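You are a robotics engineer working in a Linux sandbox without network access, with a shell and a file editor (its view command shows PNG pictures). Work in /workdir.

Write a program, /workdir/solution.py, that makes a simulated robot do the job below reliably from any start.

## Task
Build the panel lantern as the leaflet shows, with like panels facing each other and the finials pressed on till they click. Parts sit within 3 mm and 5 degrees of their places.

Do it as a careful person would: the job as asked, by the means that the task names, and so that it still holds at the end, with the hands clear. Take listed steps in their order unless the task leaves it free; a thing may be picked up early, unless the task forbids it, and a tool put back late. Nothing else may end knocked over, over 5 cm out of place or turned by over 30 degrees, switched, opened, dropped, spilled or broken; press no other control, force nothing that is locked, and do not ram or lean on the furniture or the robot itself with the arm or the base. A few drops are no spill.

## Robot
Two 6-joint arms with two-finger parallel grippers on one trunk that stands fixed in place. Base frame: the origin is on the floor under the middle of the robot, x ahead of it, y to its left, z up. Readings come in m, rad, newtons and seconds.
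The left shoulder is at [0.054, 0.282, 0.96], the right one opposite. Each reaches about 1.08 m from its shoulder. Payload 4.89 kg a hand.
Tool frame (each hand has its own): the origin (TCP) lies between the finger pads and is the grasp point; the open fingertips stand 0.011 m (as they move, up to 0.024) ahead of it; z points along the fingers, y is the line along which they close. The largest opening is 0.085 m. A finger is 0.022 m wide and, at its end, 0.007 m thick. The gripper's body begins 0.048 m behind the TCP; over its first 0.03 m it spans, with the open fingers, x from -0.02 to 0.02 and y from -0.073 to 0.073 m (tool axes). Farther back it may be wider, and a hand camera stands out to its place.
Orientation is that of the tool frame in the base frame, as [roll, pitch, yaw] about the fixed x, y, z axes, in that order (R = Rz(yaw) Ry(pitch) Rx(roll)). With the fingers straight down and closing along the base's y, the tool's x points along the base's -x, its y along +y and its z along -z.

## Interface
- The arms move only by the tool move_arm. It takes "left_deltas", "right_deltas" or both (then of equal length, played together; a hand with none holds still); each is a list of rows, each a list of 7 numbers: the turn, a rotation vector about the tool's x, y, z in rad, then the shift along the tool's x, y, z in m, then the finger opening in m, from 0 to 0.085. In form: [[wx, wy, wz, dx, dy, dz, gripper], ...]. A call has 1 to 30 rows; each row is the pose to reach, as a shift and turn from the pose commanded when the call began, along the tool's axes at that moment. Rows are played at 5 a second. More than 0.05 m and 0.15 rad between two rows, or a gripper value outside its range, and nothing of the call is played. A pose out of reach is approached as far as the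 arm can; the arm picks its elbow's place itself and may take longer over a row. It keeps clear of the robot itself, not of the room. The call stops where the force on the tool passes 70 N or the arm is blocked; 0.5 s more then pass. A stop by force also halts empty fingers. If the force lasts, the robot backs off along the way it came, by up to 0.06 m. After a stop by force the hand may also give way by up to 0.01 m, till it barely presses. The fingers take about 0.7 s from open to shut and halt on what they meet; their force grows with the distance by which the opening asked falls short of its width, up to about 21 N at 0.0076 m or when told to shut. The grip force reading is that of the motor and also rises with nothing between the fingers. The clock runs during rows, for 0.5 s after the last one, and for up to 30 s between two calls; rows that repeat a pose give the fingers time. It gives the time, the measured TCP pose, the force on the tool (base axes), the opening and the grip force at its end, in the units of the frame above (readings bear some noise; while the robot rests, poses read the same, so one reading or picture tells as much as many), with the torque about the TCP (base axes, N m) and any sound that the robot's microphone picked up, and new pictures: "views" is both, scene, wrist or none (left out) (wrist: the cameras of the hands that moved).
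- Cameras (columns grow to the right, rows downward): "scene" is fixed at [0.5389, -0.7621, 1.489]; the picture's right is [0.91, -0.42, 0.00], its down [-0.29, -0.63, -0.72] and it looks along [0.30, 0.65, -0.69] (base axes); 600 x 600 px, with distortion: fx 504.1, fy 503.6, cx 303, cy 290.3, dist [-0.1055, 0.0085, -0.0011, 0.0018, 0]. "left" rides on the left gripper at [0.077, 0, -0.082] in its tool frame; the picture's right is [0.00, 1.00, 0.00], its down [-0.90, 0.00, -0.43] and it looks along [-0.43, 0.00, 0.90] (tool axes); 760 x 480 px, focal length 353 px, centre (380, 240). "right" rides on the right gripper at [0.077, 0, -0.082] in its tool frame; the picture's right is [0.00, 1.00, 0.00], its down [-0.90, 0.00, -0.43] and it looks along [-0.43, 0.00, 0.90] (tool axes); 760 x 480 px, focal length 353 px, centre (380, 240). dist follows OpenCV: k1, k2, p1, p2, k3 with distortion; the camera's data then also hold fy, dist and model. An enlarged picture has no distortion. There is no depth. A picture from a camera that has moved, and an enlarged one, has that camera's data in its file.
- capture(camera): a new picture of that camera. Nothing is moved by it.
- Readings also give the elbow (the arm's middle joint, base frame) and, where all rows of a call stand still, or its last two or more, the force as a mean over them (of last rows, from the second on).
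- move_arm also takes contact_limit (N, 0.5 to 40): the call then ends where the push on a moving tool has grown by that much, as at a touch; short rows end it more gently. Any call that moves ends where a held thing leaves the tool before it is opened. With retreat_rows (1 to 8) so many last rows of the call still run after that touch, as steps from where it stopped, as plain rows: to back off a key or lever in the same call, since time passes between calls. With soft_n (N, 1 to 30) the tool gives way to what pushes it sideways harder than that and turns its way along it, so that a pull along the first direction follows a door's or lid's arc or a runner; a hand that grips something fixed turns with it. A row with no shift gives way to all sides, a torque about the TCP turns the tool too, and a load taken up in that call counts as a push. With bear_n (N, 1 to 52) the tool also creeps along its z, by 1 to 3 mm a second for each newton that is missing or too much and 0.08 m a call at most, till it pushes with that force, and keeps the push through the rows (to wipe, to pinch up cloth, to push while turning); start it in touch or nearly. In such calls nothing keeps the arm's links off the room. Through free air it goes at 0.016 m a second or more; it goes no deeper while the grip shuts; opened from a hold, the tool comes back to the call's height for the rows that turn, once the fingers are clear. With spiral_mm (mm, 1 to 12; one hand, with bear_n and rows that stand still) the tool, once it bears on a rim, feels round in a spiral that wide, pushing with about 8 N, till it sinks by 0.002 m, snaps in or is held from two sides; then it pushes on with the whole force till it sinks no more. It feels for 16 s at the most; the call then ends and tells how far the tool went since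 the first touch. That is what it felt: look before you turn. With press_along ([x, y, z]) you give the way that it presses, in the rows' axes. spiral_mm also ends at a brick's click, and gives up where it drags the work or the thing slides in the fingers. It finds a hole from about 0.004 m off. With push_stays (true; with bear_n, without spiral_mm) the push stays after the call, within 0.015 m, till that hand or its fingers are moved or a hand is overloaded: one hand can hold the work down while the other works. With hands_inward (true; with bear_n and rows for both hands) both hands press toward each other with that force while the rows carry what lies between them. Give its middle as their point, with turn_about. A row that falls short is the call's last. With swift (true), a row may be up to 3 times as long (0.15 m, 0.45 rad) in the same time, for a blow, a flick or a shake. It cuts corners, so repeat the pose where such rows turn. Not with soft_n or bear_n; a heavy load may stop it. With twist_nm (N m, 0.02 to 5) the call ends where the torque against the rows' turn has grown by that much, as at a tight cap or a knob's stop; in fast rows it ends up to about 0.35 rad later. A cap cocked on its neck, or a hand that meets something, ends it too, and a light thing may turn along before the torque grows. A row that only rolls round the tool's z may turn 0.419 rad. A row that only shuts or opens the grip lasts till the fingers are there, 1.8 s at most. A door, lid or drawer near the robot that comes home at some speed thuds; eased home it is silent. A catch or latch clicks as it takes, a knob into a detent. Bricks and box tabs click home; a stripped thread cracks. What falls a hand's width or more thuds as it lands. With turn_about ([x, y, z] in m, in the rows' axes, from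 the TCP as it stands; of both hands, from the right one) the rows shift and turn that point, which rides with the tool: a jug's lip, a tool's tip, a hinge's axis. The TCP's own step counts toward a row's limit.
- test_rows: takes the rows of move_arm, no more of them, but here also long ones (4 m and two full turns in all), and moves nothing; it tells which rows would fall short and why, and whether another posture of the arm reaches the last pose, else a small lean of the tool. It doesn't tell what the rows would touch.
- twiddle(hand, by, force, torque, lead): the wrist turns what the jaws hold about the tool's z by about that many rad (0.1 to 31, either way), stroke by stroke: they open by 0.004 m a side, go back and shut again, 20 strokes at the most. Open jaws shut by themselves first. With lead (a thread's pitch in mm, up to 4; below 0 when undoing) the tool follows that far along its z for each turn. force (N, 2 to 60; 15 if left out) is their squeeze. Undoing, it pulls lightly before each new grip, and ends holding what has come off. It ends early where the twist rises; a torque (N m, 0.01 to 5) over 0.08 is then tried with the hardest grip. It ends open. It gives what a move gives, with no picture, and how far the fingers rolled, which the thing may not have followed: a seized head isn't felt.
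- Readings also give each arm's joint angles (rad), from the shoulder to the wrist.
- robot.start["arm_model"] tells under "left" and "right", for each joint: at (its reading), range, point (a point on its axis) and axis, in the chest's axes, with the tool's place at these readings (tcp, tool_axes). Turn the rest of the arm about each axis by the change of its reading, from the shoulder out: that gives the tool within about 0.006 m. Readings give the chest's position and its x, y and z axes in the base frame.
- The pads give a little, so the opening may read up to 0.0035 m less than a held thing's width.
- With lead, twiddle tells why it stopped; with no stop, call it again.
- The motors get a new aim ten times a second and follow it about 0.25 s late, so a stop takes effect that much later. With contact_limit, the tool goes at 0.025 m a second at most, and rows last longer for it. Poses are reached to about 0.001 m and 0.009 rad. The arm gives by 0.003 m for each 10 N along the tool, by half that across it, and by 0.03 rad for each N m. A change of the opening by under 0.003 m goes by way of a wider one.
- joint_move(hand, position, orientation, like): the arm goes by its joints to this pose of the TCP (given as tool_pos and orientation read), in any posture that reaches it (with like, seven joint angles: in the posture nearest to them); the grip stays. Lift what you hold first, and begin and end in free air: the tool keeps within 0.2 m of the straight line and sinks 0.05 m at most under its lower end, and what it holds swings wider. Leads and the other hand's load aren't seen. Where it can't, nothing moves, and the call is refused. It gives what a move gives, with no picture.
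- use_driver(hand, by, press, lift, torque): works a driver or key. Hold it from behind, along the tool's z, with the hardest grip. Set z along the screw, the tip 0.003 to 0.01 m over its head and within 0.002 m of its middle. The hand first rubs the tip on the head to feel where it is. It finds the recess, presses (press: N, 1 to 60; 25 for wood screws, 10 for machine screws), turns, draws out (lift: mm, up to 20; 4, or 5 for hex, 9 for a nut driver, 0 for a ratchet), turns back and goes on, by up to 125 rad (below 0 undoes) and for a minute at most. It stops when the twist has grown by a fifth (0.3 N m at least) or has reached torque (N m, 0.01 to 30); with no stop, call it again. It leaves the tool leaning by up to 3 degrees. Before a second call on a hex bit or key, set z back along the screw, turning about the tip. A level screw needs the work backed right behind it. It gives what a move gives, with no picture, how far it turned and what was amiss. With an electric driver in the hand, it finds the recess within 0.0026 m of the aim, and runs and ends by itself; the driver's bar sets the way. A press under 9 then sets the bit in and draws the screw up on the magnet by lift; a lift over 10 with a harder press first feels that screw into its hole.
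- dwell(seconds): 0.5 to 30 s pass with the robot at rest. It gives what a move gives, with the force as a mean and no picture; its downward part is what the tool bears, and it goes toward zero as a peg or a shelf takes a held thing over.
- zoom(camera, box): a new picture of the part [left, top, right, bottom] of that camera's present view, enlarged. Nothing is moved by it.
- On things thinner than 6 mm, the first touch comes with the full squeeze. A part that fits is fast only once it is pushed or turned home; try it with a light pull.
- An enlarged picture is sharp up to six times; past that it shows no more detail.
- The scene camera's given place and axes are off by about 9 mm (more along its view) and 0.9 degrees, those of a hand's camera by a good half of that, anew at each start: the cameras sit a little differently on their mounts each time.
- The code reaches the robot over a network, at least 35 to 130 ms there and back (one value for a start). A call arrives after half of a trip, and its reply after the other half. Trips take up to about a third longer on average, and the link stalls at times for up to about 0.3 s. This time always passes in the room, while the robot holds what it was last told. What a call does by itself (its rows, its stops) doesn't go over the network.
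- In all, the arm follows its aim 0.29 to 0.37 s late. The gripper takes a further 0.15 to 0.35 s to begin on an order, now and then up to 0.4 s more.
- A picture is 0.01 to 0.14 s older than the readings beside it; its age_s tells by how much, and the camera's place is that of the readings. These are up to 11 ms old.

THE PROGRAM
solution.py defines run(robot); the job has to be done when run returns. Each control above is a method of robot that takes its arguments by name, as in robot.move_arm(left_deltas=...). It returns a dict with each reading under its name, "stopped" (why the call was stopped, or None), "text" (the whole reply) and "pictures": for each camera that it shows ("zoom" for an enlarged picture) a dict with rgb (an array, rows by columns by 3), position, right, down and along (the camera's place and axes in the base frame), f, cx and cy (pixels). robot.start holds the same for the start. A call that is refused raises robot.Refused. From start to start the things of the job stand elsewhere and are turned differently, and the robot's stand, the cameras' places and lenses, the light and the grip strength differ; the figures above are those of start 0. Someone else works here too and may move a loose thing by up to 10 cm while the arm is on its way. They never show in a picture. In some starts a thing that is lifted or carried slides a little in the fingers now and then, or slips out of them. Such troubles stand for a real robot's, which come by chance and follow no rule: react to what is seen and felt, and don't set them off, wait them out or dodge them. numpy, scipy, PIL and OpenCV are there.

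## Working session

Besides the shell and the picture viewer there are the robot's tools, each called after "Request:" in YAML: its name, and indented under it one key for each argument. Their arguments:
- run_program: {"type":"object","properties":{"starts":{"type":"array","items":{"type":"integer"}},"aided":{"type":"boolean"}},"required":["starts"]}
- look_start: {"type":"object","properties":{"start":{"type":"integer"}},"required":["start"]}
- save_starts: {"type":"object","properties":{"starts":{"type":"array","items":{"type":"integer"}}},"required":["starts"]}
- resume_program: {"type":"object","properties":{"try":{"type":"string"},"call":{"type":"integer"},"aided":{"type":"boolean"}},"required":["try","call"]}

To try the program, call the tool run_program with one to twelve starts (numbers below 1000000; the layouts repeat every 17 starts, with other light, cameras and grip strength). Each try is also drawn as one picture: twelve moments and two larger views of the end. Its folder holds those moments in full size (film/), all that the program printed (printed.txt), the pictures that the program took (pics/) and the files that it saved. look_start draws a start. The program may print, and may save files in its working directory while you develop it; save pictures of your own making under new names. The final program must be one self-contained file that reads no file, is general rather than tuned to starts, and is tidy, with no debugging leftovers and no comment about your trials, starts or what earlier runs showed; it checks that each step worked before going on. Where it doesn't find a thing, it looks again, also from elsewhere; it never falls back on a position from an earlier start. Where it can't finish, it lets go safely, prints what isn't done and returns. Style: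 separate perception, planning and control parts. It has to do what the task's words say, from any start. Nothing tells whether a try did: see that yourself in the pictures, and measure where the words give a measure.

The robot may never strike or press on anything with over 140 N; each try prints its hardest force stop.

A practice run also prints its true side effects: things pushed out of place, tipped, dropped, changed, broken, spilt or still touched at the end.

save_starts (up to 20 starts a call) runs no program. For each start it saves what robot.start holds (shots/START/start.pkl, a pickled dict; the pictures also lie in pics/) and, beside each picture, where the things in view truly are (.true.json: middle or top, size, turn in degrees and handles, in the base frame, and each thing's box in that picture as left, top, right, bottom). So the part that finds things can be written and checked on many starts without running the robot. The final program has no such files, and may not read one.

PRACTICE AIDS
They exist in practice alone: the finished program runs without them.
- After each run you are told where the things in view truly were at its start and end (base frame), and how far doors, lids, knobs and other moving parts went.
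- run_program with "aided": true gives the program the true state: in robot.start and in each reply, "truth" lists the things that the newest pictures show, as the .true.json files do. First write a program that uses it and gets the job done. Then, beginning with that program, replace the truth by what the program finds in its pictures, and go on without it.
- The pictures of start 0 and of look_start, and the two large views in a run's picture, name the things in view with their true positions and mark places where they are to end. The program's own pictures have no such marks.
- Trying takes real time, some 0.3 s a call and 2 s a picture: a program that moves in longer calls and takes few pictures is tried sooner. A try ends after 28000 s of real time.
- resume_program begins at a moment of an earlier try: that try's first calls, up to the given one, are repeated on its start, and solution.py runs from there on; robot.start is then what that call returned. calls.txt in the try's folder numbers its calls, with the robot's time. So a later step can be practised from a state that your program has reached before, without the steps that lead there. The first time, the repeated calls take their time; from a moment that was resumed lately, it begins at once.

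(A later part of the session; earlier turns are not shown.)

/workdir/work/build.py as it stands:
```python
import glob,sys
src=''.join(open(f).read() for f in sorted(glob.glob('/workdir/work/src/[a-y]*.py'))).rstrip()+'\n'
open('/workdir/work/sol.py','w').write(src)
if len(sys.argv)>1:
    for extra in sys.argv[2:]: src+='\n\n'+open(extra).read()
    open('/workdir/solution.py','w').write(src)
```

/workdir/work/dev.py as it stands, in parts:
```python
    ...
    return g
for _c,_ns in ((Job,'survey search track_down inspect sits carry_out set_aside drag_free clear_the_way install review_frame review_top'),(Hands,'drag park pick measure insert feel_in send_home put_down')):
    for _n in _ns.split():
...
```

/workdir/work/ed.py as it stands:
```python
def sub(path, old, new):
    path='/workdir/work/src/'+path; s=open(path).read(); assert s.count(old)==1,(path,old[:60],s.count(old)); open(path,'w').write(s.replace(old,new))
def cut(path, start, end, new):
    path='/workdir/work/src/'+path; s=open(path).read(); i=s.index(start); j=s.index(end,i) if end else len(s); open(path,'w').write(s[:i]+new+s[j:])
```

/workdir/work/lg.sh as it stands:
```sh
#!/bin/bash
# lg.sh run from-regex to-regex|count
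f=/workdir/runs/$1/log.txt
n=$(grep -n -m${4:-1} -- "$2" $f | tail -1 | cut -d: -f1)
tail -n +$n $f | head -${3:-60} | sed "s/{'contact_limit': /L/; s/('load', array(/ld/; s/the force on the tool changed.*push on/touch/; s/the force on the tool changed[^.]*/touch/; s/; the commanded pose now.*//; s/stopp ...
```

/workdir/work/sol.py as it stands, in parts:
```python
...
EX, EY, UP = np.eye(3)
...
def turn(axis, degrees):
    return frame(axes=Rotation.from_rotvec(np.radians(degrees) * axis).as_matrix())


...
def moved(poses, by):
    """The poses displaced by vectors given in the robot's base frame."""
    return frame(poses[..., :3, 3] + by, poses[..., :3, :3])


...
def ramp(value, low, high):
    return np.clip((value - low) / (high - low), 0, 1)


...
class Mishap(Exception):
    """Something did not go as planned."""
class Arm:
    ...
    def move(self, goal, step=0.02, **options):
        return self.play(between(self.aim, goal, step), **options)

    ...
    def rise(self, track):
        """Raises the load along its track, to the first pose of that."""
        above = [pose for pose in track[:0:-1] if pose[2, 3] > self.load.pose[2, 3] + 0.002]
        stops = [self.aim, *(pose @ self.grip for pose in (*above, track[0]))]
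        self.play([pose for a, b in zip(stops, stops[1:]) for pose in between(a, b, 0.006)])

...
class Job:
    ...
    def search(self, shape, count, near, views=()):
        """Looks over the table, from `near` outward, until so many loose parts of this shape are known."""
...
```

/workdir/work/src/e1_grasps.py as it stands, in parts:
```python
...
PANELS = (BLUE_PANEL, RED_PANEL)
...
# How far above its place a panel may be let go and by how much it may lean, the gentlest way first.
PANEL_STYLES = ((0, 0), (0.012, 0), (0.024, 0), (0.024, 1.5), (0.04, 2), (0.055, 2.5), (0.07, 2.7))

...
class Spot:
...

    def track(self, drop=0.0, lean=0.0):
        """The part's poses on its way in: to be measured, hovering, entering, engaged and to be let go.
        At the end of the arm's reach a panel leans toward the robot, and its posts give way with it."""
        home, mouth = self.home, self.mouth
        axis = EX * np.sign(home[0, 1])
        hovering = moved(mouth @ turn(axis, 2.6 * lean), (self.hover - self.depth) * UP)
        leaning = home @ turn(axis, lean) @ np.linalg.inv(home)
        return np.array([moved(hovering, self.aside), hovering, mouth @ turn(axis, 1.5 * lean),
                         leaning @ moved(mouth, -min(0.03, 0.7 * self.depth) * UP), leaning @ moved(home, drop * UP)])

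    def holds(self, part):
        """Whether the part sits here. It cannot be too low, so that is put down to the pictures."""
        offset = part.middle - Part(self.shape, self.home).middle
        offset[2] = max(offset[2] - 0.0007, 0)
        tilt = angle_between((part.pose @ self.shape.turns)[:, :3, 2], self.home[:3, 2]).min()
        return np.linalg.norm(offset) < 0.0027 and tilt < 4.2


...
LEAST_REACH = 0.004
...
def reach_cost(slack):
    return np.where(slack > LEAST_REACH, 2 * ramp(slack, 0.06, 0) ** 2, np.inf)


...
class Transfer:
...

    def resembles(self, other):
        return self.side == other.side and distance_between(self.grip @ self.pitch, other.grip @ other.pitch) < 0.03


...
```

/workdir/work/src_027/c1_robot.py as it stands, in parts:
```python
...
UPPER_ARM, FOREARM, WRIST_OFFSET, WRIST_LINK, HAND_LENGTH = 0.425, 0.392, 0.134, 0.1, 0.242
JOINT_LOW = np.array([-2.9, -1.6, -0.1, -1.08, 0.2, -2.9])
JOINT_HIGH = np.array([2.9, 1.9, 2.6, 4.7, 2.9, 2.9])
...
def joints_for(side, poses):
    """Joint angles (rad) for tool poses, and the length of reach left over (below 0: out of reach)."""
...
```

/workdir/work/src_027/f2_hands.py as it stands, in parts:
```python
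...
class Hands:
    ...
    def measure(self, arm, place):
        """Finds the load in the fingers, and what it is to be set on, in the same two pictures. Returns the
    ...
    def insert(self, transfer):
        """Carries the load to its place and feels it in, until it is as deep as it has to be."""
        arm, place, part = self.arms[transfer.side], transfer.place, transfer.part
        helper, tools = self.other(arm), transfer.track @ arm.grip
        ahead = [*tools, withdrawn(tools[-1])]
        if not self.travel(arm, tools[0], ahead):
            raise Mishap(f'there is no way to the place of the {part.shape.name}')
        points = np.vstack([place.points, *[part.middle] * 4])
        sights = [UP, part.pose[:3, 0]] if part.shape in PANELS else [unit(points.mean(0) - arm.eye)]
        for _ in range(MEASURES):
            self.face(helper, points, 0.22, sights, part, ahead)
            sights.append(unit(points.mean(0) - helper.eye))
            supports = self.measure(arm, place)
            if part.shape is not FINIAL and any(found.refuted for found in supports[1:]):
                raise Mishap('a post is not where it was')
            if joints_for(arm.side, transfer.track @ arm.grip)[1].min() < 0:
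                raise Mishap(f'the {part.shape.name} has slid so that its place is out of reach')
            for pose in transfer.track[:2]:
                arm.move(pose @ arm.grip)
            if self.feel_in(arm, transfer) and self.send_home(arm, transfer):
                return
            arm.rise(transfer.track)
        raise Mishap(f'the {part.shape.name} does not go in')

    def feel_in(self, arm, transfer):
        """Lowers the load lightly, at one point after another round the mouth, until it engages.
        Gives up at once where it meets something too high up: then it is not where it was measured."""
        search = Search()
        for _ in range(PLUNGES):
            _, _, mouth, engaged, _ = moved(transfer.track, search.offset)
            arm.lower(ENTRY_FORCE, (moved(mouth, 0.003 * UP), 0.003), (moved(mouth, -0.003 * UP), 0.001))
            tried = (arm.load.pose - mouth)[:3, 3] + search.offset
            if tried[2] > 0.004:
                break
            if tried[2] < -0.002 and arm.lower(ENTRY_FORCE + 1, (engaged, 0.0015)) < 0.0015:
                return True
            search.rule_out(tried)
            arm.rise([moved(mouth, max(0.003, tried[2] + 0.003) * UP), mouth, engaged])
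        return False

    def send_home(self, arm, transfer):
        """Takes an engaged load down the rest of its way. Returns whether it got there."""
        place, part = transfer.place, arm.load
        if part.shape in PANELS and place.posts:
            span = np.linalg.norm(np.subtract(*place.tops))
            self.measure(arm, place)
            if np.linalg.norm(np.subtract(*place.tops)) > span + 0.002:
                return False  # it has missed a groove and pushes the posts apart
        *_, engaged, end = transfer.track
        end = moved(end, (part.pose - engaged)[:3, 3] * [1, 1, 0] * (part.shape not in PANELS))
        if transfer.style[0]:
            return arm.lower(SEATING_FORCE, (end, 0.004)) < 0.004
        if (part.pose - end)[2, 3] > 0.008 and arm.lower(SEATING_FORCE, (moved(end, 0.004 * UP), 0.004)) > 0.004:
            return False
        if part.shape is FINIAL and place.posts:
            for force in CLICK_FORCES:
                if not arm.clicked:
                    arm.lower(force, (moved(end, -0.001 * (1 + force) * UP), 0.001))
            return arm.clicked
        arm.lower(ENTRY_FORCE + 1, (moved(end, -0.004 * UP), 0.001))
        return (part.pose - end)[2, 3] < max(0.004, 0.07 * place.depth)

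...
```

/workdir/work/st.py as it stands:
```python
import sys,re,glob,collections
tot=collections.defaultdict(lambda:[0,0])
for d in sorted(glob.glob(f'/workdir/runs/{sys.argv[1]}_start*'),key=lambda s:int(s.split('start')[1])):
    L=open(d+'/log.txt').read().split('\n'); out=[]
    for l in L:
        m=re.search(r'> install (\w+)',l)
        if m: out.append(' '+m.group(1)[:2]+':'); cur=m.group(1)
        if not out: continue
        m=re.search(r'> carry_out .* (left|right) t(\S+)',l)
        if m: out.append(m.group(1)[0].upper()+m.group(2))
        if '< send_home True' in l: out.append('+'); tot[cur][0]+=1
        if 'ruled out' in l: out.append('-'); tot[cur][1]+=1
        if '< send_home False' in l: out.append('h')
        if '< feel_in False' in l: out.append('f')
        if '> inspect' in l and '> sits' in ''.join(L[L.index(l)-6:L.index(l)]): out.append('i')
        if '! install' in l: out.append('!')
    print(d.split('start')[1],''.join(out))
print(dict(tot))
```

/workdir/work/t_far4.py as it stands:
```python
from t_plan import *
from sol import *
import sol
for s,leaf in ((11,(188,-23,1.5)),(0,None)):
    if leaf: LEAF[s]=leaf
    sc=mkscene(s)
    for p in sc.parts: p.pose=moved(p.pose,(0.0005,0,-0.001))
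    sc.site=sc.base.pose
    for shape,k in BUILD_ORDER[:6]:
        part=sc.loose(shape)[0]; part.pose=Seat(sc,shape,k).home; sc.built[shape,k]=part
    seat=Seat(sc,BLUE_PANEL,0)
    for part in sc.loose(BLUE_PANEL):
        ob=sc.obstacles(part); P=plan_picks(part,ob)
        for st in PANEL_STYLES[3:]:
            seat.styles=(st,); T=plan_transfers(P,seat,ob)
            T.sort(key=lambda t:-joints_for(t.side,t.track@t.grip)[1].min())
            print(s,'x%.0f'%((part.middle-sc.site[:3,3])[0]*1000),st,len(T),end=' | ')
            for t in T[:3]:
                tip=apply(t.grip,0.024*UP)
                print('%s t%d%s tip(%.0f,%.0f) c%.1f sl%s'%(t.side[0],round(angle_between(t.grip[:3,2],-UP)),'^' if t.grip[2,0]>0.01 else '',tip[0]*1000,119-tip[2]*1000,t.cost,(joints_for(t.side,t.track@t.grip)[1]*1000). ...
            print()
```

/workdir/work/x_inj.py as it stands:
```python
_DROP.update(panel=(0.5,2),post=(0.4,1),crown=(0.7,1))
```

```bash
cd /workdir/work && python3 - <<'E'
from ed import *
sub('c1_robot.py',"-1.08, 0.2, -2.9","-1.08, 0.14, -2.9")
sub('e1_grasps.py',"(0.055, 2.5), (0.07, 2.7))","(0.055, 2.5), (0.07, 2.8), (0.07, 3.2))")
cut('e1_grasps.py',"    def track(self, drop=0.0, lean=0.0):","    def holds(self, part):",'''    def leaning(self, lean, pose):
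        """The motion that tips things toward the robot, about the lower edge of a panel at this pose.
        At the end of the arm's reach a panel goes in like that, and its posts give way with it."""
        return pose @ turn(EX * np.sign(pose[0, 1]), lean) @ np.linalg.inv(pose)

    def track(self, drop=0.0, lean=0.0):
        """The part's poses on its way in: to be measured, hovering, entering, engaged and to be let go."""
        home, mouth = self.home, self.mouth
        hovering = moved(self.leaning(2.8 * lean, mouth) @ mouth, (self.hover - self.depth) * UP)
        inside = np.array([moved(mouth, -min(0.03, 0.7 * self.depth) * UP), moved(home, drop * UP)])
        return np.array([moved(hovering, self.aside), hovering, self.leaning(2 * lean, mouth) @ mouth,
                         *self.leaning(lean, home) @ inside])

''')
sub('e1_grasps.py',"2 * ramp(slack, 0.06, 0) ** 2, np.inf)","2 * ramp(slack, 0.06, 0) ** 2 + 3 * ramp(slack, 0.01, 0), np.inf)")
sub('e1_grasps.py','''    def resembles(self, other):''','''    def adapt(self, grip):
        """Takes a bolder style if this grip leaves too little reach. Returns whether the place is in reach."""
        def slack(style):
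            return joints_for(self.side, replace(self, style=style).track @ grip)[1].min()

        bolder = [style for style in self.place.styles if style >= self.style]
        self.style = max(bolder, key=lambda style: min(slack(style), 1.5 * LEAST_REACH))
        return slack(self.style) > 0

    def resembles(self, other):''')
cut('f2_hands.py',"            if joints_for(arm.side, transfer.track @ arm.grip)","        raise Mishap(f'the {part.shape.name} does not go in')",'''            if not transfer.adapt(arm.grip):
                raise Mishap(f'the {part.shape.name} has slid so that its place is out of reach')
            track = transfer.track
            for pose in track[:2]:
                arm.move(pose @ arm.grip)
            if self.feel_in(arm, track) and self.in_grooves(arm, transfer) and self.send_home(arm, transfer):
                return
            arm.rise(track)
''')
sub('f2_hands.py',"def feel_in(self, arm, transfer):","def feel_in(self, arm, track):")
sub('f2_hands.py',"moved(transfer.track, search.offset)","moved(track, search.offset)")
sub('f2_hands.py',"if tried[2] < -0.002 and","if tried[2] < -0.0012 and")
cut('f2_hands.py',"    def send_home(self, arm, transfer):","        *_, engaged, end = transfer.track",'''    def in_grooves(self, arm, transfer):
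        """Checks on an engaged panel: one that has missed a groove pushes its posts apart."""
        place = transfer.place
        if not (place.shape in PANELS and place.posts):
            return True
        span, upright = np.linalg.norm(np.subtract(*place.tops)), [post.pose for post in place.posts]
        for post in place.posts:
            post.pose = place.leaning(transfer.style[1], place.home) @ post.pose
        self.measure(arm, place)
        spread = np.linalg.norm(np.subtract(*place.tops)) - span
        for post, pose in zip(place.posts, upright):
            post.pose = pose
        return spread < 0.002

    def send_home(self, arm, transfer):
        """Takes an engaged load down the rest of its way. Returns whether it got there."""
        place, part = transfer.place, arm.load
''')
E
sed -i 's/insert feel_in send_home/insert feel_in in_grooves send_home/' dev.py
python3 build.py x dev.py && python3 t_far4.py && python3 t_plan.py 0 11 1 3 7
```

```text
11 x-19 (0.024, 1.5) 0 | 
11 x-19 (0.04, 2) 2 | l t76^ tip(-31,7) c10.4 sl[28  6  5  5  7] | l t76^ tip(-31,0) c10.7 sl[27  5  5  5  7] | 
11 x-19 (0.055, 2.5) 18 | l t76^ tip(-31,25) c10.3 sl[31 11  9  8  9] | l t76^ tip(-31,15) c10.3 sl[31 11  9  8  9] | l t76^ tip(-31,7) c10.7 sl[31 10  8  8  9] | 
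11 x-19 (0.07, 2.8) 48 | l t76^ tip(-31,37) c10.4 sl[31 13 10 10 10] | l t76^ tip(-31,25) c10.7 sl[31 13 10 10 10] | l t76^ tip(-31,15) c11.1 sl[31 13 10  9 10] | 
11 x-19 (0.07, 3.2) 66 | l t76^ tip(-31,25) c10.7 sl[31 16 13 11 12] | l t76^ tip(-31,37) c10.5 sl[31 16 13 12 11] | l t76^ tip(-31,15) c11.1 sl[31 16 13 11 12] | 
11 x45 (0.024, 1.5) 0 | 
11 x45 (0.04, 2) 0 | 
11 x45 (0.055, 2.5) 0 | 
11 x45 (0.07, 2.8) 2 | l t65 tip(-32,38) c14.7 sl[32 10  7  6  7] | l t65^ tip(-32,38) c14.7 sl[32 10  7  6  7] | 
11 x45 (0.07, 3.2) 8 | l t65 tip(-32,38) c14.2 sl[35 14 10  8  9] | l t65^ tip(-32,38) c14.2 sl[35 14 10  8  9] | l t65 tip(-20,38) c14.5 sl[33 12  8  6  7] | 
0 x-19 (0.024, 1.5) 0 | 
0 x-19 (0.04, 2) 2 | l t76^ tip(-31,7) c10.4 sl[28  6  5  5  7] | l t76^ tip(-31,0) c10.7 sl[27  5  5  5  7] | 
0 x-19 (0.055, 2.5) 18 | l t76^ tip(-31,25) c10.3 sl[31 11  9  8  9] | l t76^ tip(-31,15) c10.3 sl[31 11  9  8  9] | l t76^ tip(-31,7) c10.7 sl[31 10  8  8  9] | 
0 x-19 (0.07, 2.8) 48 | l t76^ tip(-31,37) c10.4 sl[31 13 10 10 10] | l t76^ tip(-31,25) c10.7 sl[31 13 10 10 10] | l t76^ tip(-31,15) c11.1 sl[31 13 10  9 10] | 
0 x-19 (0.07, 3.2) 66 | l t76^ tip(-31,25) c10.7 sl[31 16 13 11 12] | l t76^ tip(-31,37) c10.5 sl[31 16 13 12 11] | l t76^ tip(-31,15) c11.1 sl[31 16 13 11 12] | 
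0 x45 (0.024, 1.5) 0 | 
0 x45 (0.04, 2) 0 | 
0 x45 (0.055, 2.5) 0 | 
0 x45 (0.07, 2.8) 2 | l t65 tip(-32,38) c14.7 sl[32 10  7  6  7] | l t65^ tip(-32,38) c14.7 sl[32 10  7  6  7] | 
0 x45 (0.07, 3.2) 8 | l t65 tip(-32,38) c14.2 sl[35 14 10  8  9] | l t65^ tip(-32,38) c14.2 sl[35 14 10  8  9] | l t65 tip(-20,38) c14.5 sl[33 12  8  6  7] | 
0: ca0 l30 0.7|ch0 r30^ 0.6|po0 l55 1.1|po1 l40 0.5|po2 l25 0.4|po3 l25 0.4|bl0 l76^ 10.1 (0.055, 2.5)/9|bl1 l55 5.3/-11|re2 r30 1.5/-8|re3 l30 1.4/-8|cr0 r30 0.5|di0 r30 0.4|fi0 r45 1.1|fi1 r45^ 1.6|fi2 r22 0.7|fi3 r22 0.7|14s
11: ca0 l30 0.6|ch0 r30 0.4|po0 l55 1.1|po1 l40 0.5|po2 l25 0.4|po3 l25 0.4|bl0 l76^ 10.1 (0.055, 2.5)/9|bl1 l55 5.3/-11|re2 r30 1.5/-8|re3 l30 1.4/-8|cr0 r30 0.5|di0 r30 0.4|fi0 r45 1.1|fi1 l45 1.1|fi2 r22 0.7|fi3 r22 0.8|38s
1: ca0 l30 0.7|ch0 r30 0.4|po0 l40 0.5|po1 l25 0.4|po2 l25 0.4|po3 l25 0.4|bl0 l65^ 5.1 (0.012, 0)/-2|bl1 l15 1.6/21|re2 r15 0.8/21|re3 l15 0.7/21|cr0 r30 0.4|di0 r30 0.4|fi0 r30 0.9|fi1 l30 0.8|fi2 r22 0.7|fin 3 NOPLAN(right)|18s
3: ca0 l30 0.6|ch0 r30 0.4|po0 l40 0.5|po1 l25 0.4|po2 l25 0.4|po3 l25 0.4|bl0 l55^ 4.6/-11|bl1 l15 0.9/21|re2 l30 1.3/-8|re3 l15 0.5/21|cr0 r30 0.4|di0 r30 0.4|fi0 l30 0.8|fi1 l22 0.8|fi2 r22 0.7|fi3 r22 0.8|24s
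7: ca0 l30 0.6|ch0 r30 0.4|po0 l40 0.5|po1 l25 0.4|po2 l25 0.4|po3 l25 0.4|bl0 l65^ 5.1 (0.012, 0)/-2|bl1 l15 1.6/21|re2 r15 0.8/21|re3 l15 0.7/21|cr0 r30 0.4|di0 r30 0.4|fi0 r45^ 1.2|fi1 l30 0.8|fi2 r22 0.7|fi3 l22 0.7|22s
```

Request:
run_program:
  starts: [45,51]
  aided: true

```text
start 45: the program ran to its end; ended at 983 s after 388 calls; force stops 0; side effects: none; picture: runs/030_start45/film.png
truly, at the start (base frame, m): battery candle middle [0.728, 0.165, 0.773], turned 179.0 degrees; opal chimney middle [0.783, -0.402, 0.789], turned 144.0 degrees; grooved post middle [0.769, 0.3, 0.835], turned -90.0 degrees; grooved post middle [0.834, 0.3, 0.835], turned -90.0 degrees; grooved post middle [0.899, 0.3, 0.835], turned -90.0 degrees; grooved post middle [0.964, 0.3, 0.835], turned -90.0 degrees; fabric panel middle [0.9, 0.19, 0.811], turned -90.0 degrees; fabric panel middle [0.768, 0.19, 0.811], turned -90.0 degrees; fabric panel middle [0.965, 0.19, 0.811], turned -90.0 degrees; fabric panel middle [0.835, 0.19, 0.811], turned -90.0 degrees; crown frame middle [0.914, -0.2, 0.769], turned -90.0 degrees; opal diffuser middle [0.953, -0.425, 0.763], turned -20.0 degrees; finial middle [0.687, -0.198, 0.752], turned 103.0 degrees; finial middle [0.792, -0.182, 0.764], turned -22.0 degrees; finial middle [0.701, -0.124, 0.752], turned 104.0 degrees; finial middle [0.729, -0.041, 0.764], turned -91.0 degrees
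truly, at the end (base frame, m): battery candle middle [0.918, 0.0, 0.799], turned 163.0 degrees; grooved post middle [0.977, -0.058, 0.839], turned -90.0 degrees; grooved post middle [0.977, 0.057, 0.839], turned -90.0 degrees; grooved post middle [0.861, -0.059, 0.839], turned -91.0 degrees; grooved post middle [0.861, 0.058, 0.839], turned -89.0 degrees; fabric panel middle [0.977, -0.001, 0.837], turned -90.0 degrees; fabric panel middle [0.919, -0.059, 0.837], turned -180.0 degrees; fabric panel middle [0.861, -0.001, 0.837], turned -90.0 degrees; fabric panel middle [0.919, 0.057, 0.837], turned 0.0 degrees; crown frame middle [0.919, 0.0, 0.903], turned -90.0 degrees; opal diffuser middle [0.92, 0.0, 0.915], turned 0.0 degrees; finial middle [0.861, -0.059, 0.921], turned 119.0 degrees; finial middle [0.977, -0.058, 0.921], turned 23.0 degrees; finial middle [0.861, 0.058, 0.921], turned 119.0 degrees; finial middle [0.977, 0.057, 0.921], turned -136.0 degrees
The lantern is built.
t 982 s, cpu 150 s, 111 views, 388 calls, 418 MB

start 51: the program ran to its end; ended at 1000 s after 409 calls; force stops 0; side effects: none; picture: runs/030_start51/film.png
truly, at the start (base frame, m): battery candle middle [0.705, 0.177, 0.767], turned 114.0 degrees; opal chimney middle [0.707, -0.474, 0.765], turned 162.0 degrees; grooved post middle [0.769, 0.3, 0.835], turned -90.0 degrees; grooved post middle [0.834, 0.3, 0.835], turned -90.0 degrees; grooved post middle [0.899, 0.3, 0.835], turned -90.0 degrees; grooved post middle [0.964, 0.3, 0.835], turned -90.0 degrees; fabric panel middle [0.9, 0.19, 0.811], turned -90.0 degrees; fabric panel middle [0.768, 0.19, 0.812], turned -90.0 degrees; fabric panel middle [0.965, 0.19, 0.811], turned -90.0 degrees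; fabric panel middle [0.835, 0.19, 0.811], turned -90.0 degrees; crown frame middle [0.914, -0.2, 0.769], turned -90.0 degrees; opal diffuser middle [0.895, -0.451, 0.76], turned 117.0 degrees; finial middle [0.728, -0.346, 0.764], turned -95.0 degrees; finial middle [0.766, -0.036, 0.764], turned 123.0 degrees; finial middle [0.841, -0.338, 0.764], turned 104.0 degrees; finial middle [0.91, -0.319, 0.764], turned -122.0 degrees
truly, at the end (base frame, m): battery candle middle [0.919, -0.001, 0.799], turned 117.0 degrees; grooved post middle [0.977, -0.058, 0.839], turned -91.0 degrees; grooved post middle [0.977, 0.058, 0.839], turned -90.0 degrees; grooved post middle [0.861, -0.058, 0.839], turned -90.0 degrees; grooved post middle [0.861, 0.058, 0.839], turned -90.0 degrees; fabric panel middle [0.977, 0.0, 0.837], turned -90.0 degrees; fabric panel middle [0.919, -0.058, 0.837], turned -180.0 degrees; fabric panel middle [0.861, 0.0, 0.837], turned -90.0 degrees; fabric panel middle [0.919, 0.058, 0.837], turned 0.0 degrees; crown frame middle [0.92, -0.001, 0.903], turned -90.0 degrees; opal diffuser middle [0.919, -0.001, 0.915], turned -180.0 degrees; finial middle [0.977, 0.058, 0.921], turned -96.0 degrees; finial middle [0.977, -0.058, 0.921], turned 139.0 degrees; finial middle [0.861, 0.058, 0.921], turned 120.0 degrees; finial middle [0.861, -0.058, 0.921], turned -107.0 degrees
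The lantern is built.
t 1000 s, cpu 137 s, 112 views, 409 calls, 423 MB
```

```bash
cd /workdir/work && for s in 45 51; do W=150 ./lg.sh ../runs/030_start$s "install blue panel 0" 70 | grep -v "fit [0-9]* \(base\|blue\)\|view \|> measure" | awk '/install blue panel 1/{exit} {print}' | sed -n '2p;11,60p' | cut -c1-140; done; python3 st.py 030 | head -2
```

```text
 366.4 > carry_out blue panel@[-19. 190. 34.] t0 left t71^ c10.6 (0.07, 3.2)
 394.5 #151 r 17 rows [-5.9 -108.1 200.6] e [-0.6 0. 0.3] 0.20 F [0.2 -0.9 0. ] w85.1 sl138 
 394.5 fit 188 post [42, 43] 0.80/110 mid [57.4 -58.1 61.9] d0 [-0. 0.3 0.3] dR [-0.1 0.2 0.2] tilt0.3 TRUE-fit [1. -0.2 0.9] t0
 394.5 fit 189 post [42, 43] 0.81/110 mid [57.4 -57.9 62. ] d0 [-0.1 0.7 0.4] dR [0.1 0.2 0.5] tilt0.2 TRUE-fit [1.1 -0.3 0.8] t0
 394.5 fit 190 post [42, 43] 0.73/139 mid [58.1 58.2 61.3] d0 [-0.3 0.4 0. ] dR [-0.2 0.1 0.1] tilt0.2 TRUE-fit [0.4 -0.5 1.4] t0
 394.5 fit 191 post [42, 43] 0.73/137 mid [58.1 58.3 61.2] d0 [-0.5 0.4 -0.1] dR [-0.2 0.2 0.2] tilt0.3 TRUE-fit [0.3 -0.6 1.5] t0
 397.5 #154 l 1 rows [22. 52.6 237.1] e [-0.2 -0.2 0.4] 0.19 F [0. -0.4 -0.7] w2.7 sl38 ld[35.6, -0.2, 149.6])) 
 398.8 #155 l 2 rows [44. 53.2 236.8] e [-0.2 0.4 0.1] 0.19 F [-1. 0.4 0.1] w2.7 sl17 ld[57.6, 0.4, 149.3])) 
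 398.8 > feel_in left
 402.8 #156 l 15 rows [48.7 52.7 204.8] e [0.5 -0.1 -0.4] 0.20 F [-0.4 -0.1 -0.6] w2.7 sl12 L2} ld[58.3, -0. , 116.8])) 
 407.4 #157 l 18 rows [48.8 52.3 178.5] e [0.7 -0.5 0. ] 0.32 F [0.9 0.1 -0.9] w2.7 sl11 L3} ld[54. , -0.1, 89.9])) 
 407.4 < feel_in True
 407.4 > in_grooves left blue panel@[50. -0. 149.] t4 left t71^ c10.6 (0.07, 3.2)
 407.4 fit 199 post [44, 45] 0.75/171 mid [55.2 -57.9 62.1] d0 [0.2 0.3 0.3] dR [0.1 0.7 -0.1] tilt2.2 TRUE-fit [0.3 -0.3 0.7] t2
 407.4 fit 200 post [44, 45] 0.76/171 mid [55.4 -57.8 62.3] d0 [0.7 0.8 0.5] dR [0.3 0.5 -0.1] tilt2.5 TRUE-fit [0.1 -0.5 0.4] t2
 407.4 fit 201 post [44, 45] 0.72/132 mid [55. 57.9 62.1] d0 [-0.3 0.3 0.8] dR [0.5 0.4 -0.5] tilt2.7 TRUE-fit [0.5 -0.1 0.7] t3
 407.4 fit 202 post [44, 45] 0.73/131 mid [55. 58. 62.4] d0 [-0.4 0.5 1.1] dR [0.6 0.5 -0.3] tilt2.7 TRUE-fit [0.5 -0.2 0.4] t3
 407.4 < in_grooves True
 407.4 > send_home left blue panel@[50. -0. 149.] t4 left t71^ c10.6 (0.07, 3.2)
 410.8 #160 l 5 rows [50.2 52.1 158.9] e [0.8 0.1 0.2] 0.13 F [0.2 0.6 0. ] w2.7 sl10 L5} ld[55.2, -0.4, 70.3])) 
 410.8 < send_home True
 412.4 #161 l 1 rows [49.4 51.7 158.7] e [-0.3 -0.3 -0.1] 0.13 F [1. 0.3 0.5] w20.2 sl10 
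 415.0 #162 l 8 rows [46.6 87. 207.3] e [-0.6 0.2 -0.3] 0.22 F [-0.5 0. 0.2] w20.2 sl11 
 415.0 > sits blue panel@[58. 0. 59.] t0
 415.0 < sits True
 415.0 < carry_out True
 362.8 > carry_out blue panel@[-19. 190. 34.] t0 left t76^ c10.0 (0.04, 2)
 391.6 #153 r 17 rows [-4.7 -109. 199.3] e [-1.2 -1. -0.5] 0.16 F [-1.3 0.8 -0.1] w85.6 sl138 
 391.6 fit 194 post [43, 44] 0.81/90 mid [58.2 -57.9 62. ] d0 [-0.1 0. -0.1] dR [0.1 0. 0.4] tilt0.2 TRUE-fit [-0.1 -0.5 0.5] t0
 391.6 fit 195 post [43, 44] 0.81/91 mid [58.3 -57.8 61.7] d0 [-0.3 0. -0.4] dR [0.1 0.2 0.4] tilt0.2 TRUE-fit [-0.2 -0.6 0.7] t0
 391.6 fit 196 post [43, 44] 0.74/128 mid [59. 58.6 60.9] d0 [0.1 0.2 0. ] dR [-0.4 0.4 0.1] tilt0.5 TRUE-fit [-0.9 -2. 1.6] t0
 391.6 fit 197 post [43, 44] 0.75/128 mid [59.6 59.3 60.2] d0 [0.3 0.4 -0.6] dR [-0.7 0.7 0.3] tilt0.9 TRUE-fit [-1.5 -2.7 2.2] t0
 394.7 #156 l 1 rows [19.4 55.2 263.6] e [-0.1 0.1 -0.7] 0.26 F [0.5 0.1 -0.3] w2.6 sl33 ld[36.2, 1. , 147.5])) 
 396.1 #157 l 2 rows [41.2 55.1 263.7] e [-0.3 0. -0.6] 0.19 F [0.4 -0.1 0. ] w2.6 sl12 ld[58.2, 0.8, 147.7])) 
 396.1 > feel_in left
 399.4 #158 l 15 rows [46.9 54.9 238. ] e [0.2 -0.1 5. ] 0.37 F [-1.1 -0.1 0.7] w2.6 sl7 L2} ld[59.2, 0.9, 121.2])) row 13: touch
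 399.4 ruled out [0.5 0.5 1.8]
 400.6 #159 l 1 rows [46.7 54.8 240.9] e [-0. -0.2 0.1] 0.38 F [-0.7 0.5 0.4] w2.6 sl6 ld[58.9, 0.8, 124.1])) 
 402.9 #160 l 7 rows [46.6 54.8 233.4] e [0.4 -0. 0.4] 0.38 F [-0.7 -0.2 -1.2] w2.6 sl7 L2} ld[58.8, 0.8, 116.6])) 
 407.5 #161 l 18 rows [48.4 55. 205.8] e [0.7 0.3 -0.8] 0.39 F [1.3 -0.9 0.8] w2.6 sl6 L3} ld[53.9, 1.4, 88.4])) 
 407.5 < feel_in True
 407.5 > in_grooves left blue panel@[50. 1. 148.] t3 left t76^ c10.0 (0.07, 3.2)
 407.5 fit 205 post [45, 46] 0.80/157 mid [55.3 -57.9 62.4] d0 [0.1 0.1 0.3] dR [0.1 0.4 -0. ] tilt2.9 TRUE-fit [-0.2 -0.5 0.1] t2
 407.5 fit 206 post [45, 46] 0.80/157 mid [55.4 -57.8 62.5] d0 [0.3 0.2 0.4] dR [0.1 0.3 -0. ] tilt2.9 TRUE-fit [-0.3 -0.5 0. ] t2
 407.5 fit 207 post [45, 46] 0.70/158 mid [55.9 58.3 62.1] d0 [-0.1 0.1 1.1] dR [0.3 0.3 -0.2] tilt2.6 TRUE-fit [-0.7 -0.7 0.4] t2
 407.5 fit 208 post [45, 46] 0.73/157 mid [55.8 58.3 62.5] d0 [-0.1 0.3 1.6] dR [0.4 0.2 -0.1] tilt2.7 TRUE-fit [-0.7 -0.7 -0.1] t2
 407.5 < in_grooves True
 407.5 > send_home left blue panel@[51. 1. 148.] t4 left t76^ c10.0 (0.07, 3.2)
 411.1 #164 l 5 rows [48.2 54.6 187.7] e [0.2 0. -0.3] 0.43 F [2.2 -0.4 -0.8] w2.6 sl10 L5} ld[55. , 0.7, 70.5])) 
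 411.1 < send_home True
 412.6 #165 l 1 rows [48.2 54.6 187.8] e [0.2 0. -0.2] 0.36 F [0.6 0.2 -0.5] w20.1 sl10 
 415.2 #166 l 8 rows [45.7 92.5 235.8] e [-0.3 1.1 0.5] 0.44 F [0.1 -0.2 0.6] w20.1 sl9 
 415.2 > sits blue panel@[58. -0. 59.] t0
 415.2 < sits True
 415.2 < carry_out True
45  ca:L30+ ch:R30+ po:L55+ po:L40+ po:L25+ po:L25+ bl:L71^+ bl:L55+ re:R30+ re:L30+ cr:R30+ di:R30+ fi:R45+ fi:L45^+ fi:R22+ fi:R30+
51  ca:L30-+ ch:R45+ po:L55+ po:L40+ po:L25+ po:L25+ bl:L76^-+ bl:L55+ re:R30------+ re:L30--+ cr:R30+ di:R30+ fi:R45+ fi:L45+ fi:R30+ fi:R30--+
```

```bash
cd /workdir/work && W=170 ./lg.sh ../runs/030_start51 "install red panel 2" 90 | grep -v "> measure" | awk '/install red panel 3/{exit} {print}' | sed -n '2p;11,70p' | cut -c1-150
```

```text
 459.5 > carry_out red panel@[-149. 190. 33.] t0 right t30 c1.5 (0, 0)
 476.7 fit 249 red panel [56] 0.83/88 mid [-150.1 190.2 33.4] d0 [-0.8 -0. -0.1] dR [-0.1 -0.2 -0.2] tilt0.2 TRUE-fit [0.3 -0.6 1.1] t0
 480.8 #193 r 14 rows [-150.6 182.6 101.9] e [-0.2 -0.2 0.7] 0.35 F [0.4 0.9 1.2] w20.7 sl61 L4} 
 482.4 #194 r 1 rows [-150.5 182.5 101.9] e [-0. -0.2 0.4] 0.29 F [0.6 0.8 0.2] w2.5 sl61 
 485.7 #195 r 12 rows [-150. 182.3 148.5] e [0.5 -0.4 -1. ] 0.29 F [-0.6 0. -0.2] w2.5 sl53 L10} ld[-149.6, 190. , 20.6])) 
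 485.7 > insert red panel@[-150. 190. 80.] t0 right t30 c1.5 (0, 0)
 492.0 #196 r 24 rows [-8.2 -36.4 277. ] e [-0.5 -0.5 -0.7] 0.26 F [0. -0.6 -0.7] w2.5 sl47 ld[-0.7, -36.3, 149. ])) 
 497.3 #197 l 18 rows [-12. 69.2 200.9] e [0.4 0.5 -0.1] 0.28 F [-0.1 -0.7 0. ] w20.0 sl74 
 499.7 #198 l 1 rows [-11.9 69.4 200.7] e [0.3 0.5 -0.3] 0.31 F [0.8 0.4 0.6] w85.2 sl75 
 499.7 view 57 l f659 eye [-100. 134.2 234.2]
 499.7 view 58 r f395 eye [-116.8 -34.5 308.5]
 499.7 fit 250 base [57, 58] 0.83/22 mid [0.3 -0.1 4.7] d0 [0. -0.1 -0.1] dR [-0. 0. 0.1] tilt0.1 
 499.7 fit 251 base [57, 58] 0.85/22 mid [0.3 -0.2 4.4] d0 [0. -0.1 -0.4] dR [-0. 0. 0.2] tilt0.1 
 499.7 fit 252 post [57, 58] 0.79/248 mid [57.8 -58.1 61.7] d0 [-0.1 -0.5 -0.3] dR [-0.2 -0.2 -1. ] tilt0.3 TRUE-fit [0.4 -1.3 0.7] t0
 499.7 fit 253 post [57, 58] 0.78/248 mid [57.7 -58.2 61.5] d0 [-0.3 -0.7 -0.5] dR [-0.3 -0.1 -1.4] tilt0.2 TRUE-fit [0.4 -1.2 0.9] t0
 499.7 fit 254 post [57, 58] 0.82/78 mid [-58. -57.9 61. ] d0 [-0.1 -0. -0.1] dR [0.2 -0.2 0.2] tilt0.3 TRUE-fit [0.1 -0.5 1.5] t0
 499.7 fit 255 post [57, 58] 0.83/78 mid [-57.9 -58.3 60.6] d0 [-0.1 -0.1 -0.4] dR [0.4 -0.2 0.2] tilt0.4 TRUE-fit [0.1 -0.1 1.8] t0
 499.7 fit 256 red panel [57, 58] 0.70/202 mid [-1.8 -36.2 208.9] d0 [-1.1 0.1 0.4] dR [0. -0.1 -1.2] tilt0.1 TRUE-fit [-0.1 -0.2 1.5] t0
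 499.7 fit 257 red panel [57, 58] 0.74/195 mid [-1.9 -36.2 208.9] d0 [-1.1 0.1 2.4] dR [-0.1 -0.2 -1.1] tilt0.0 TRUE-fit [-0. -0.2 1.6] t0
 499.7 fit 258 red panel [57, 58] 0.53/228 mid [-2.4 -34.7 200.6] d0 [-1.7 1.8 2.1] dR [0.2 -0.1 0.5] tilt0.2 TRUE-fit [0.5 -1.7 9.8] t0
 499.7 fit 259 red panel [57, 58] 0.50/232 mid [-2. -34.6 190.2] d0 [-1.3 1.9 -0.4] dR [0.2 -0.1 0.6] tilt0.3 TRUE-fit [0.1 -1.7 20.3] t0
 499.7 fit 260 red panel [57, 58] 0.48/232 mid [-1.8 -34.5 184.7] d0 [-0.7 1.8 2.2] dR [0. -0.5 0.7] tilt0.4 TRUE-fit [-0.1 -1.8 25.7] t0
 502.0 #201 r 1 rows [-7.3 -36.6 277.3] e [-0.3 -0.2 0.1] 0.20 F [0.5 0. -0.3] w2.5 sl47 ld[-0.9, -36.3, 149.7])) 
 503.4 #202 r 2 rows [-6.3 -58.3 277.6] e [0.8 0.1 0.4] 0.20 F [0.1 -1.4 -0.3] w2.5 sl56 ld[0.1, -58. , 150. ])) 
 503.4 > feel_in right
 507.2 #203 r 15 rows [-7.5 -58.9 247.9] e [-0.4 -0.5 2.7] 0.14 F [-0.1 -0.5 1.3] w2.5 sl67 L2} ld[-0.9, -58.6, 120.3])) row 16: touch
 507.2 ruled out [-0.5 -0.5 -0.3]
 508.3 #204 r 1 rows [-7.4 -58.7 250.6] e [-0.3 -0.3 -0.6] 0.20 F [0.2 0.2 -0.5] w2.5 sl65 ld[-1. , -58.4, 123. ])) 
 510.5 #205 r 7 rows [-6.9 -58.2 247.8] e [-0. -0.1 2.6] 0.14 F [0.9 0.6 0.6] w2.5 sl66 L2} ld[-0.3, -57.9, 120.2])) row 8: touch
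 510.5 ruled out [0.1 0.2 -0.4]
 511.7 #206 r 1 rows [-6.8 -58.2 250.7] e [0.1 -0.1 -0.5] 0.20 F [-0.5 0. -0.3] w2.5 sl65 ld[-0.4, -57.9, 123.1])) 
 513.9 #207 r 7 rows [-7.1 -58.2 247.8] e [0.5 -0.7 2.6] 0.14 F [-0.1 -0.1 0.8] w2.5 sl66 L2} ld[-0.5, -57.9, 120.2])) row 8: touch
 513.9 ruled out [-0.1 0.2 -0.4]
 515.1 #208 r 1 rows [-6.9 -58.2 251.4] e [0.7 -0.7 0.2] 0.20 F [1. 0.3 0.1] w2.5 sl65 ld[-0.5, -57.9, 123.8])) 
 517.2 #209 r 7 rows [-5.9 -58.4 247.8] e [0.2 -0.2 2.6] 0.14 F [0.1 0.1 1.1] w2.5 sl65 L2} ld[0.7, -58.1, 120.2])) row 7: touch
 517.2 ruled out [1.1 0. -0.4]
 518.4 #210 r 1 rows [-6. -58.5 251.3] e [0.1 -0.3 0.1] 0.20 F [-0.7 0. -0.2] w2.5 sl64 ld[0.4, -58.2, 123.7])) 
 520.6 #211 r 7 rows [-7.1 -57.2 247.5] e [0.6 -0.1 2.3] 0.23 F [-0.1 0.1 0. ] w2.5 sl67 L2} ld[-0.1, -56.7, 120. ])) row 8: touch
 520.6 ruled out [0.3 1.3 -0.7]
 521.8 #212 r 1 rows [-7.2 -57.5 251.2] e [0.5 -0.4 -0. ] 0.23 F [0.2 -0.4 -0.3] w2.5 sl66 ld[-0.2, -57. , 123.7])) 
 524.1 #213 r 7 rows [-7.9 -58.1 247.5] e [0.4 0.4 2.3] 0.23 F [0.4 0.6 1.4] w2.5 sl68 L2} ld[-0.9, -57.6, 120. ])) row 8: touch
 524.1 ruled out [-0.5 0.4 -0.7]
 525.2 #214 r 1 rows [-7.8 -58.3 251.2] e [0.5 0.2 -0. ] 0.23 F [0.2 -0.5 -0.6] w2.5 sl67 ld[-0.8, -57.8, 123.7])) 
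 527.6 #215 r 7 rows [-6.3 -59.7 244.7] e [0.4 -0.1 -0.5] 0.23 F [-1. 0.4 -0.3] w2.5 sl68 L2} ld[0.7, -59.2, 117.2])) 
 532.2 #216 r 18 rows [-6.3 -59.6 218.8] e [0.4 -0.1 0.6] 0.23 F [-0.2 -0.4 -0.6] w2.5 sl75 L3} ld[0.7, -59.1, 91.3])) 
 532.2 < feel_in True
 532.2 > in_grooves right red panel@[0. -59. 151.] t0 right t30 c1.5 (0, 0)
 532.2 view 59 l f727 eye [-100. 134.2 234.2]
 532.2 view 60 r f401 eye [-115.4 -60.6 249.6]
 532.2 fit 261 base [59, 60] 0.84/27 mid [0.2 0.2 4.3] d0 [-0.2 0.3 -0.3] dR [-0. 0. -0.1] tilt0.1 
 532.2 fit 262 base [59, 60] 0.87/27 mid [0.2 0.4 3.9] d0 [-0.2 0.5 -0.8] dR [-0. 0. -0.2] tilt0.1 
 532.2 fit 263 post [59, 60] 0.81/178 mid [57.7 -57.5 61.4] d0 [-0. 0. -0.3] dR [-0.4 -0. 0.3] tilt0.6 TRUE-fit [0.4 -0.9 1. ] t0
 532.2 fit 264 post [59, 60] 0.81/178 mid [57.7 -57.5 61.3] d0 [-0. 0. -0.4] dR [-0.4 -0. 0.3] tilt0.6 TRUE-fit [0.4 -0.9 1.1] t0
 532.2 fit 265 post [59, 60] 0.81/163 mid [-58.1 -58.4 61.2] d0 [-0.2 -0.1 0.3] dR [0.3 0.1 0.1] tilt0.5 TRUE-fit [0.2 -1. 1.2] t1
 532.2 fit 266 post [59, 60] 0.81/163 mid [-58.1 -58.5 61.3] d0 [-0.3 -0.2 0.3] dR [0.3 0.1 0.1] tilt0.4 TRUE-fit [0.2 -0.9 1.2] t1
 532.2 fit 267 red panel [59, 60] 0.68/177 mid [0.4 -59.1 150.5] d0 [-0.3 0.1 -0.2] dR [-0. 0.2 -0.2] tilt0.1 TRUE-fit [-0.3 -0.2 1.9] t0
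 532.2 fit 268 red panel [59, 60] 0.72/169 mid [-0.2 -58.5 150.6] d0 [-0.7 0.2 1.9] dR [-0.5 0. 0.8] tilt0.4 TRUE-fit [0.3 -0.9 1.8] t0
 532.2 fit 269 red panel [59, 60] 0.71/169 mid [-0.2 -58.5 150.6] d0 [-0.7 0.2 9.8] dR [-0.5 0. 0.8] tilt0.5 TRUE-fit [0.3 -0.9 1.9] t0
 532.2 fit 270 red panel [59, 60] 0.57/165 mid [-0. -58.7 137.2] d0 [-0.4 0.2 4.4] dR [-0.3 -0.1 0.4] tilt0.4 TRUE-fit [0.2 -0.7 15.3] t0
 532.2 fit 271 red panel [59, 60] 0.55/161 mid [-0.2 -58.6 126.1] d0 [-1. 0.5 1.3] dR [-0.1 0.3 0.4] tilt0.1 TRUE-fit [0.3 -0.8 26.3] t0
 532.2 < in_grooves True
```

```bash
cd /workdir/work && cp -r src src_030 && python3 build.py x dev.py x_inj.py
```

```text
(no output)
```

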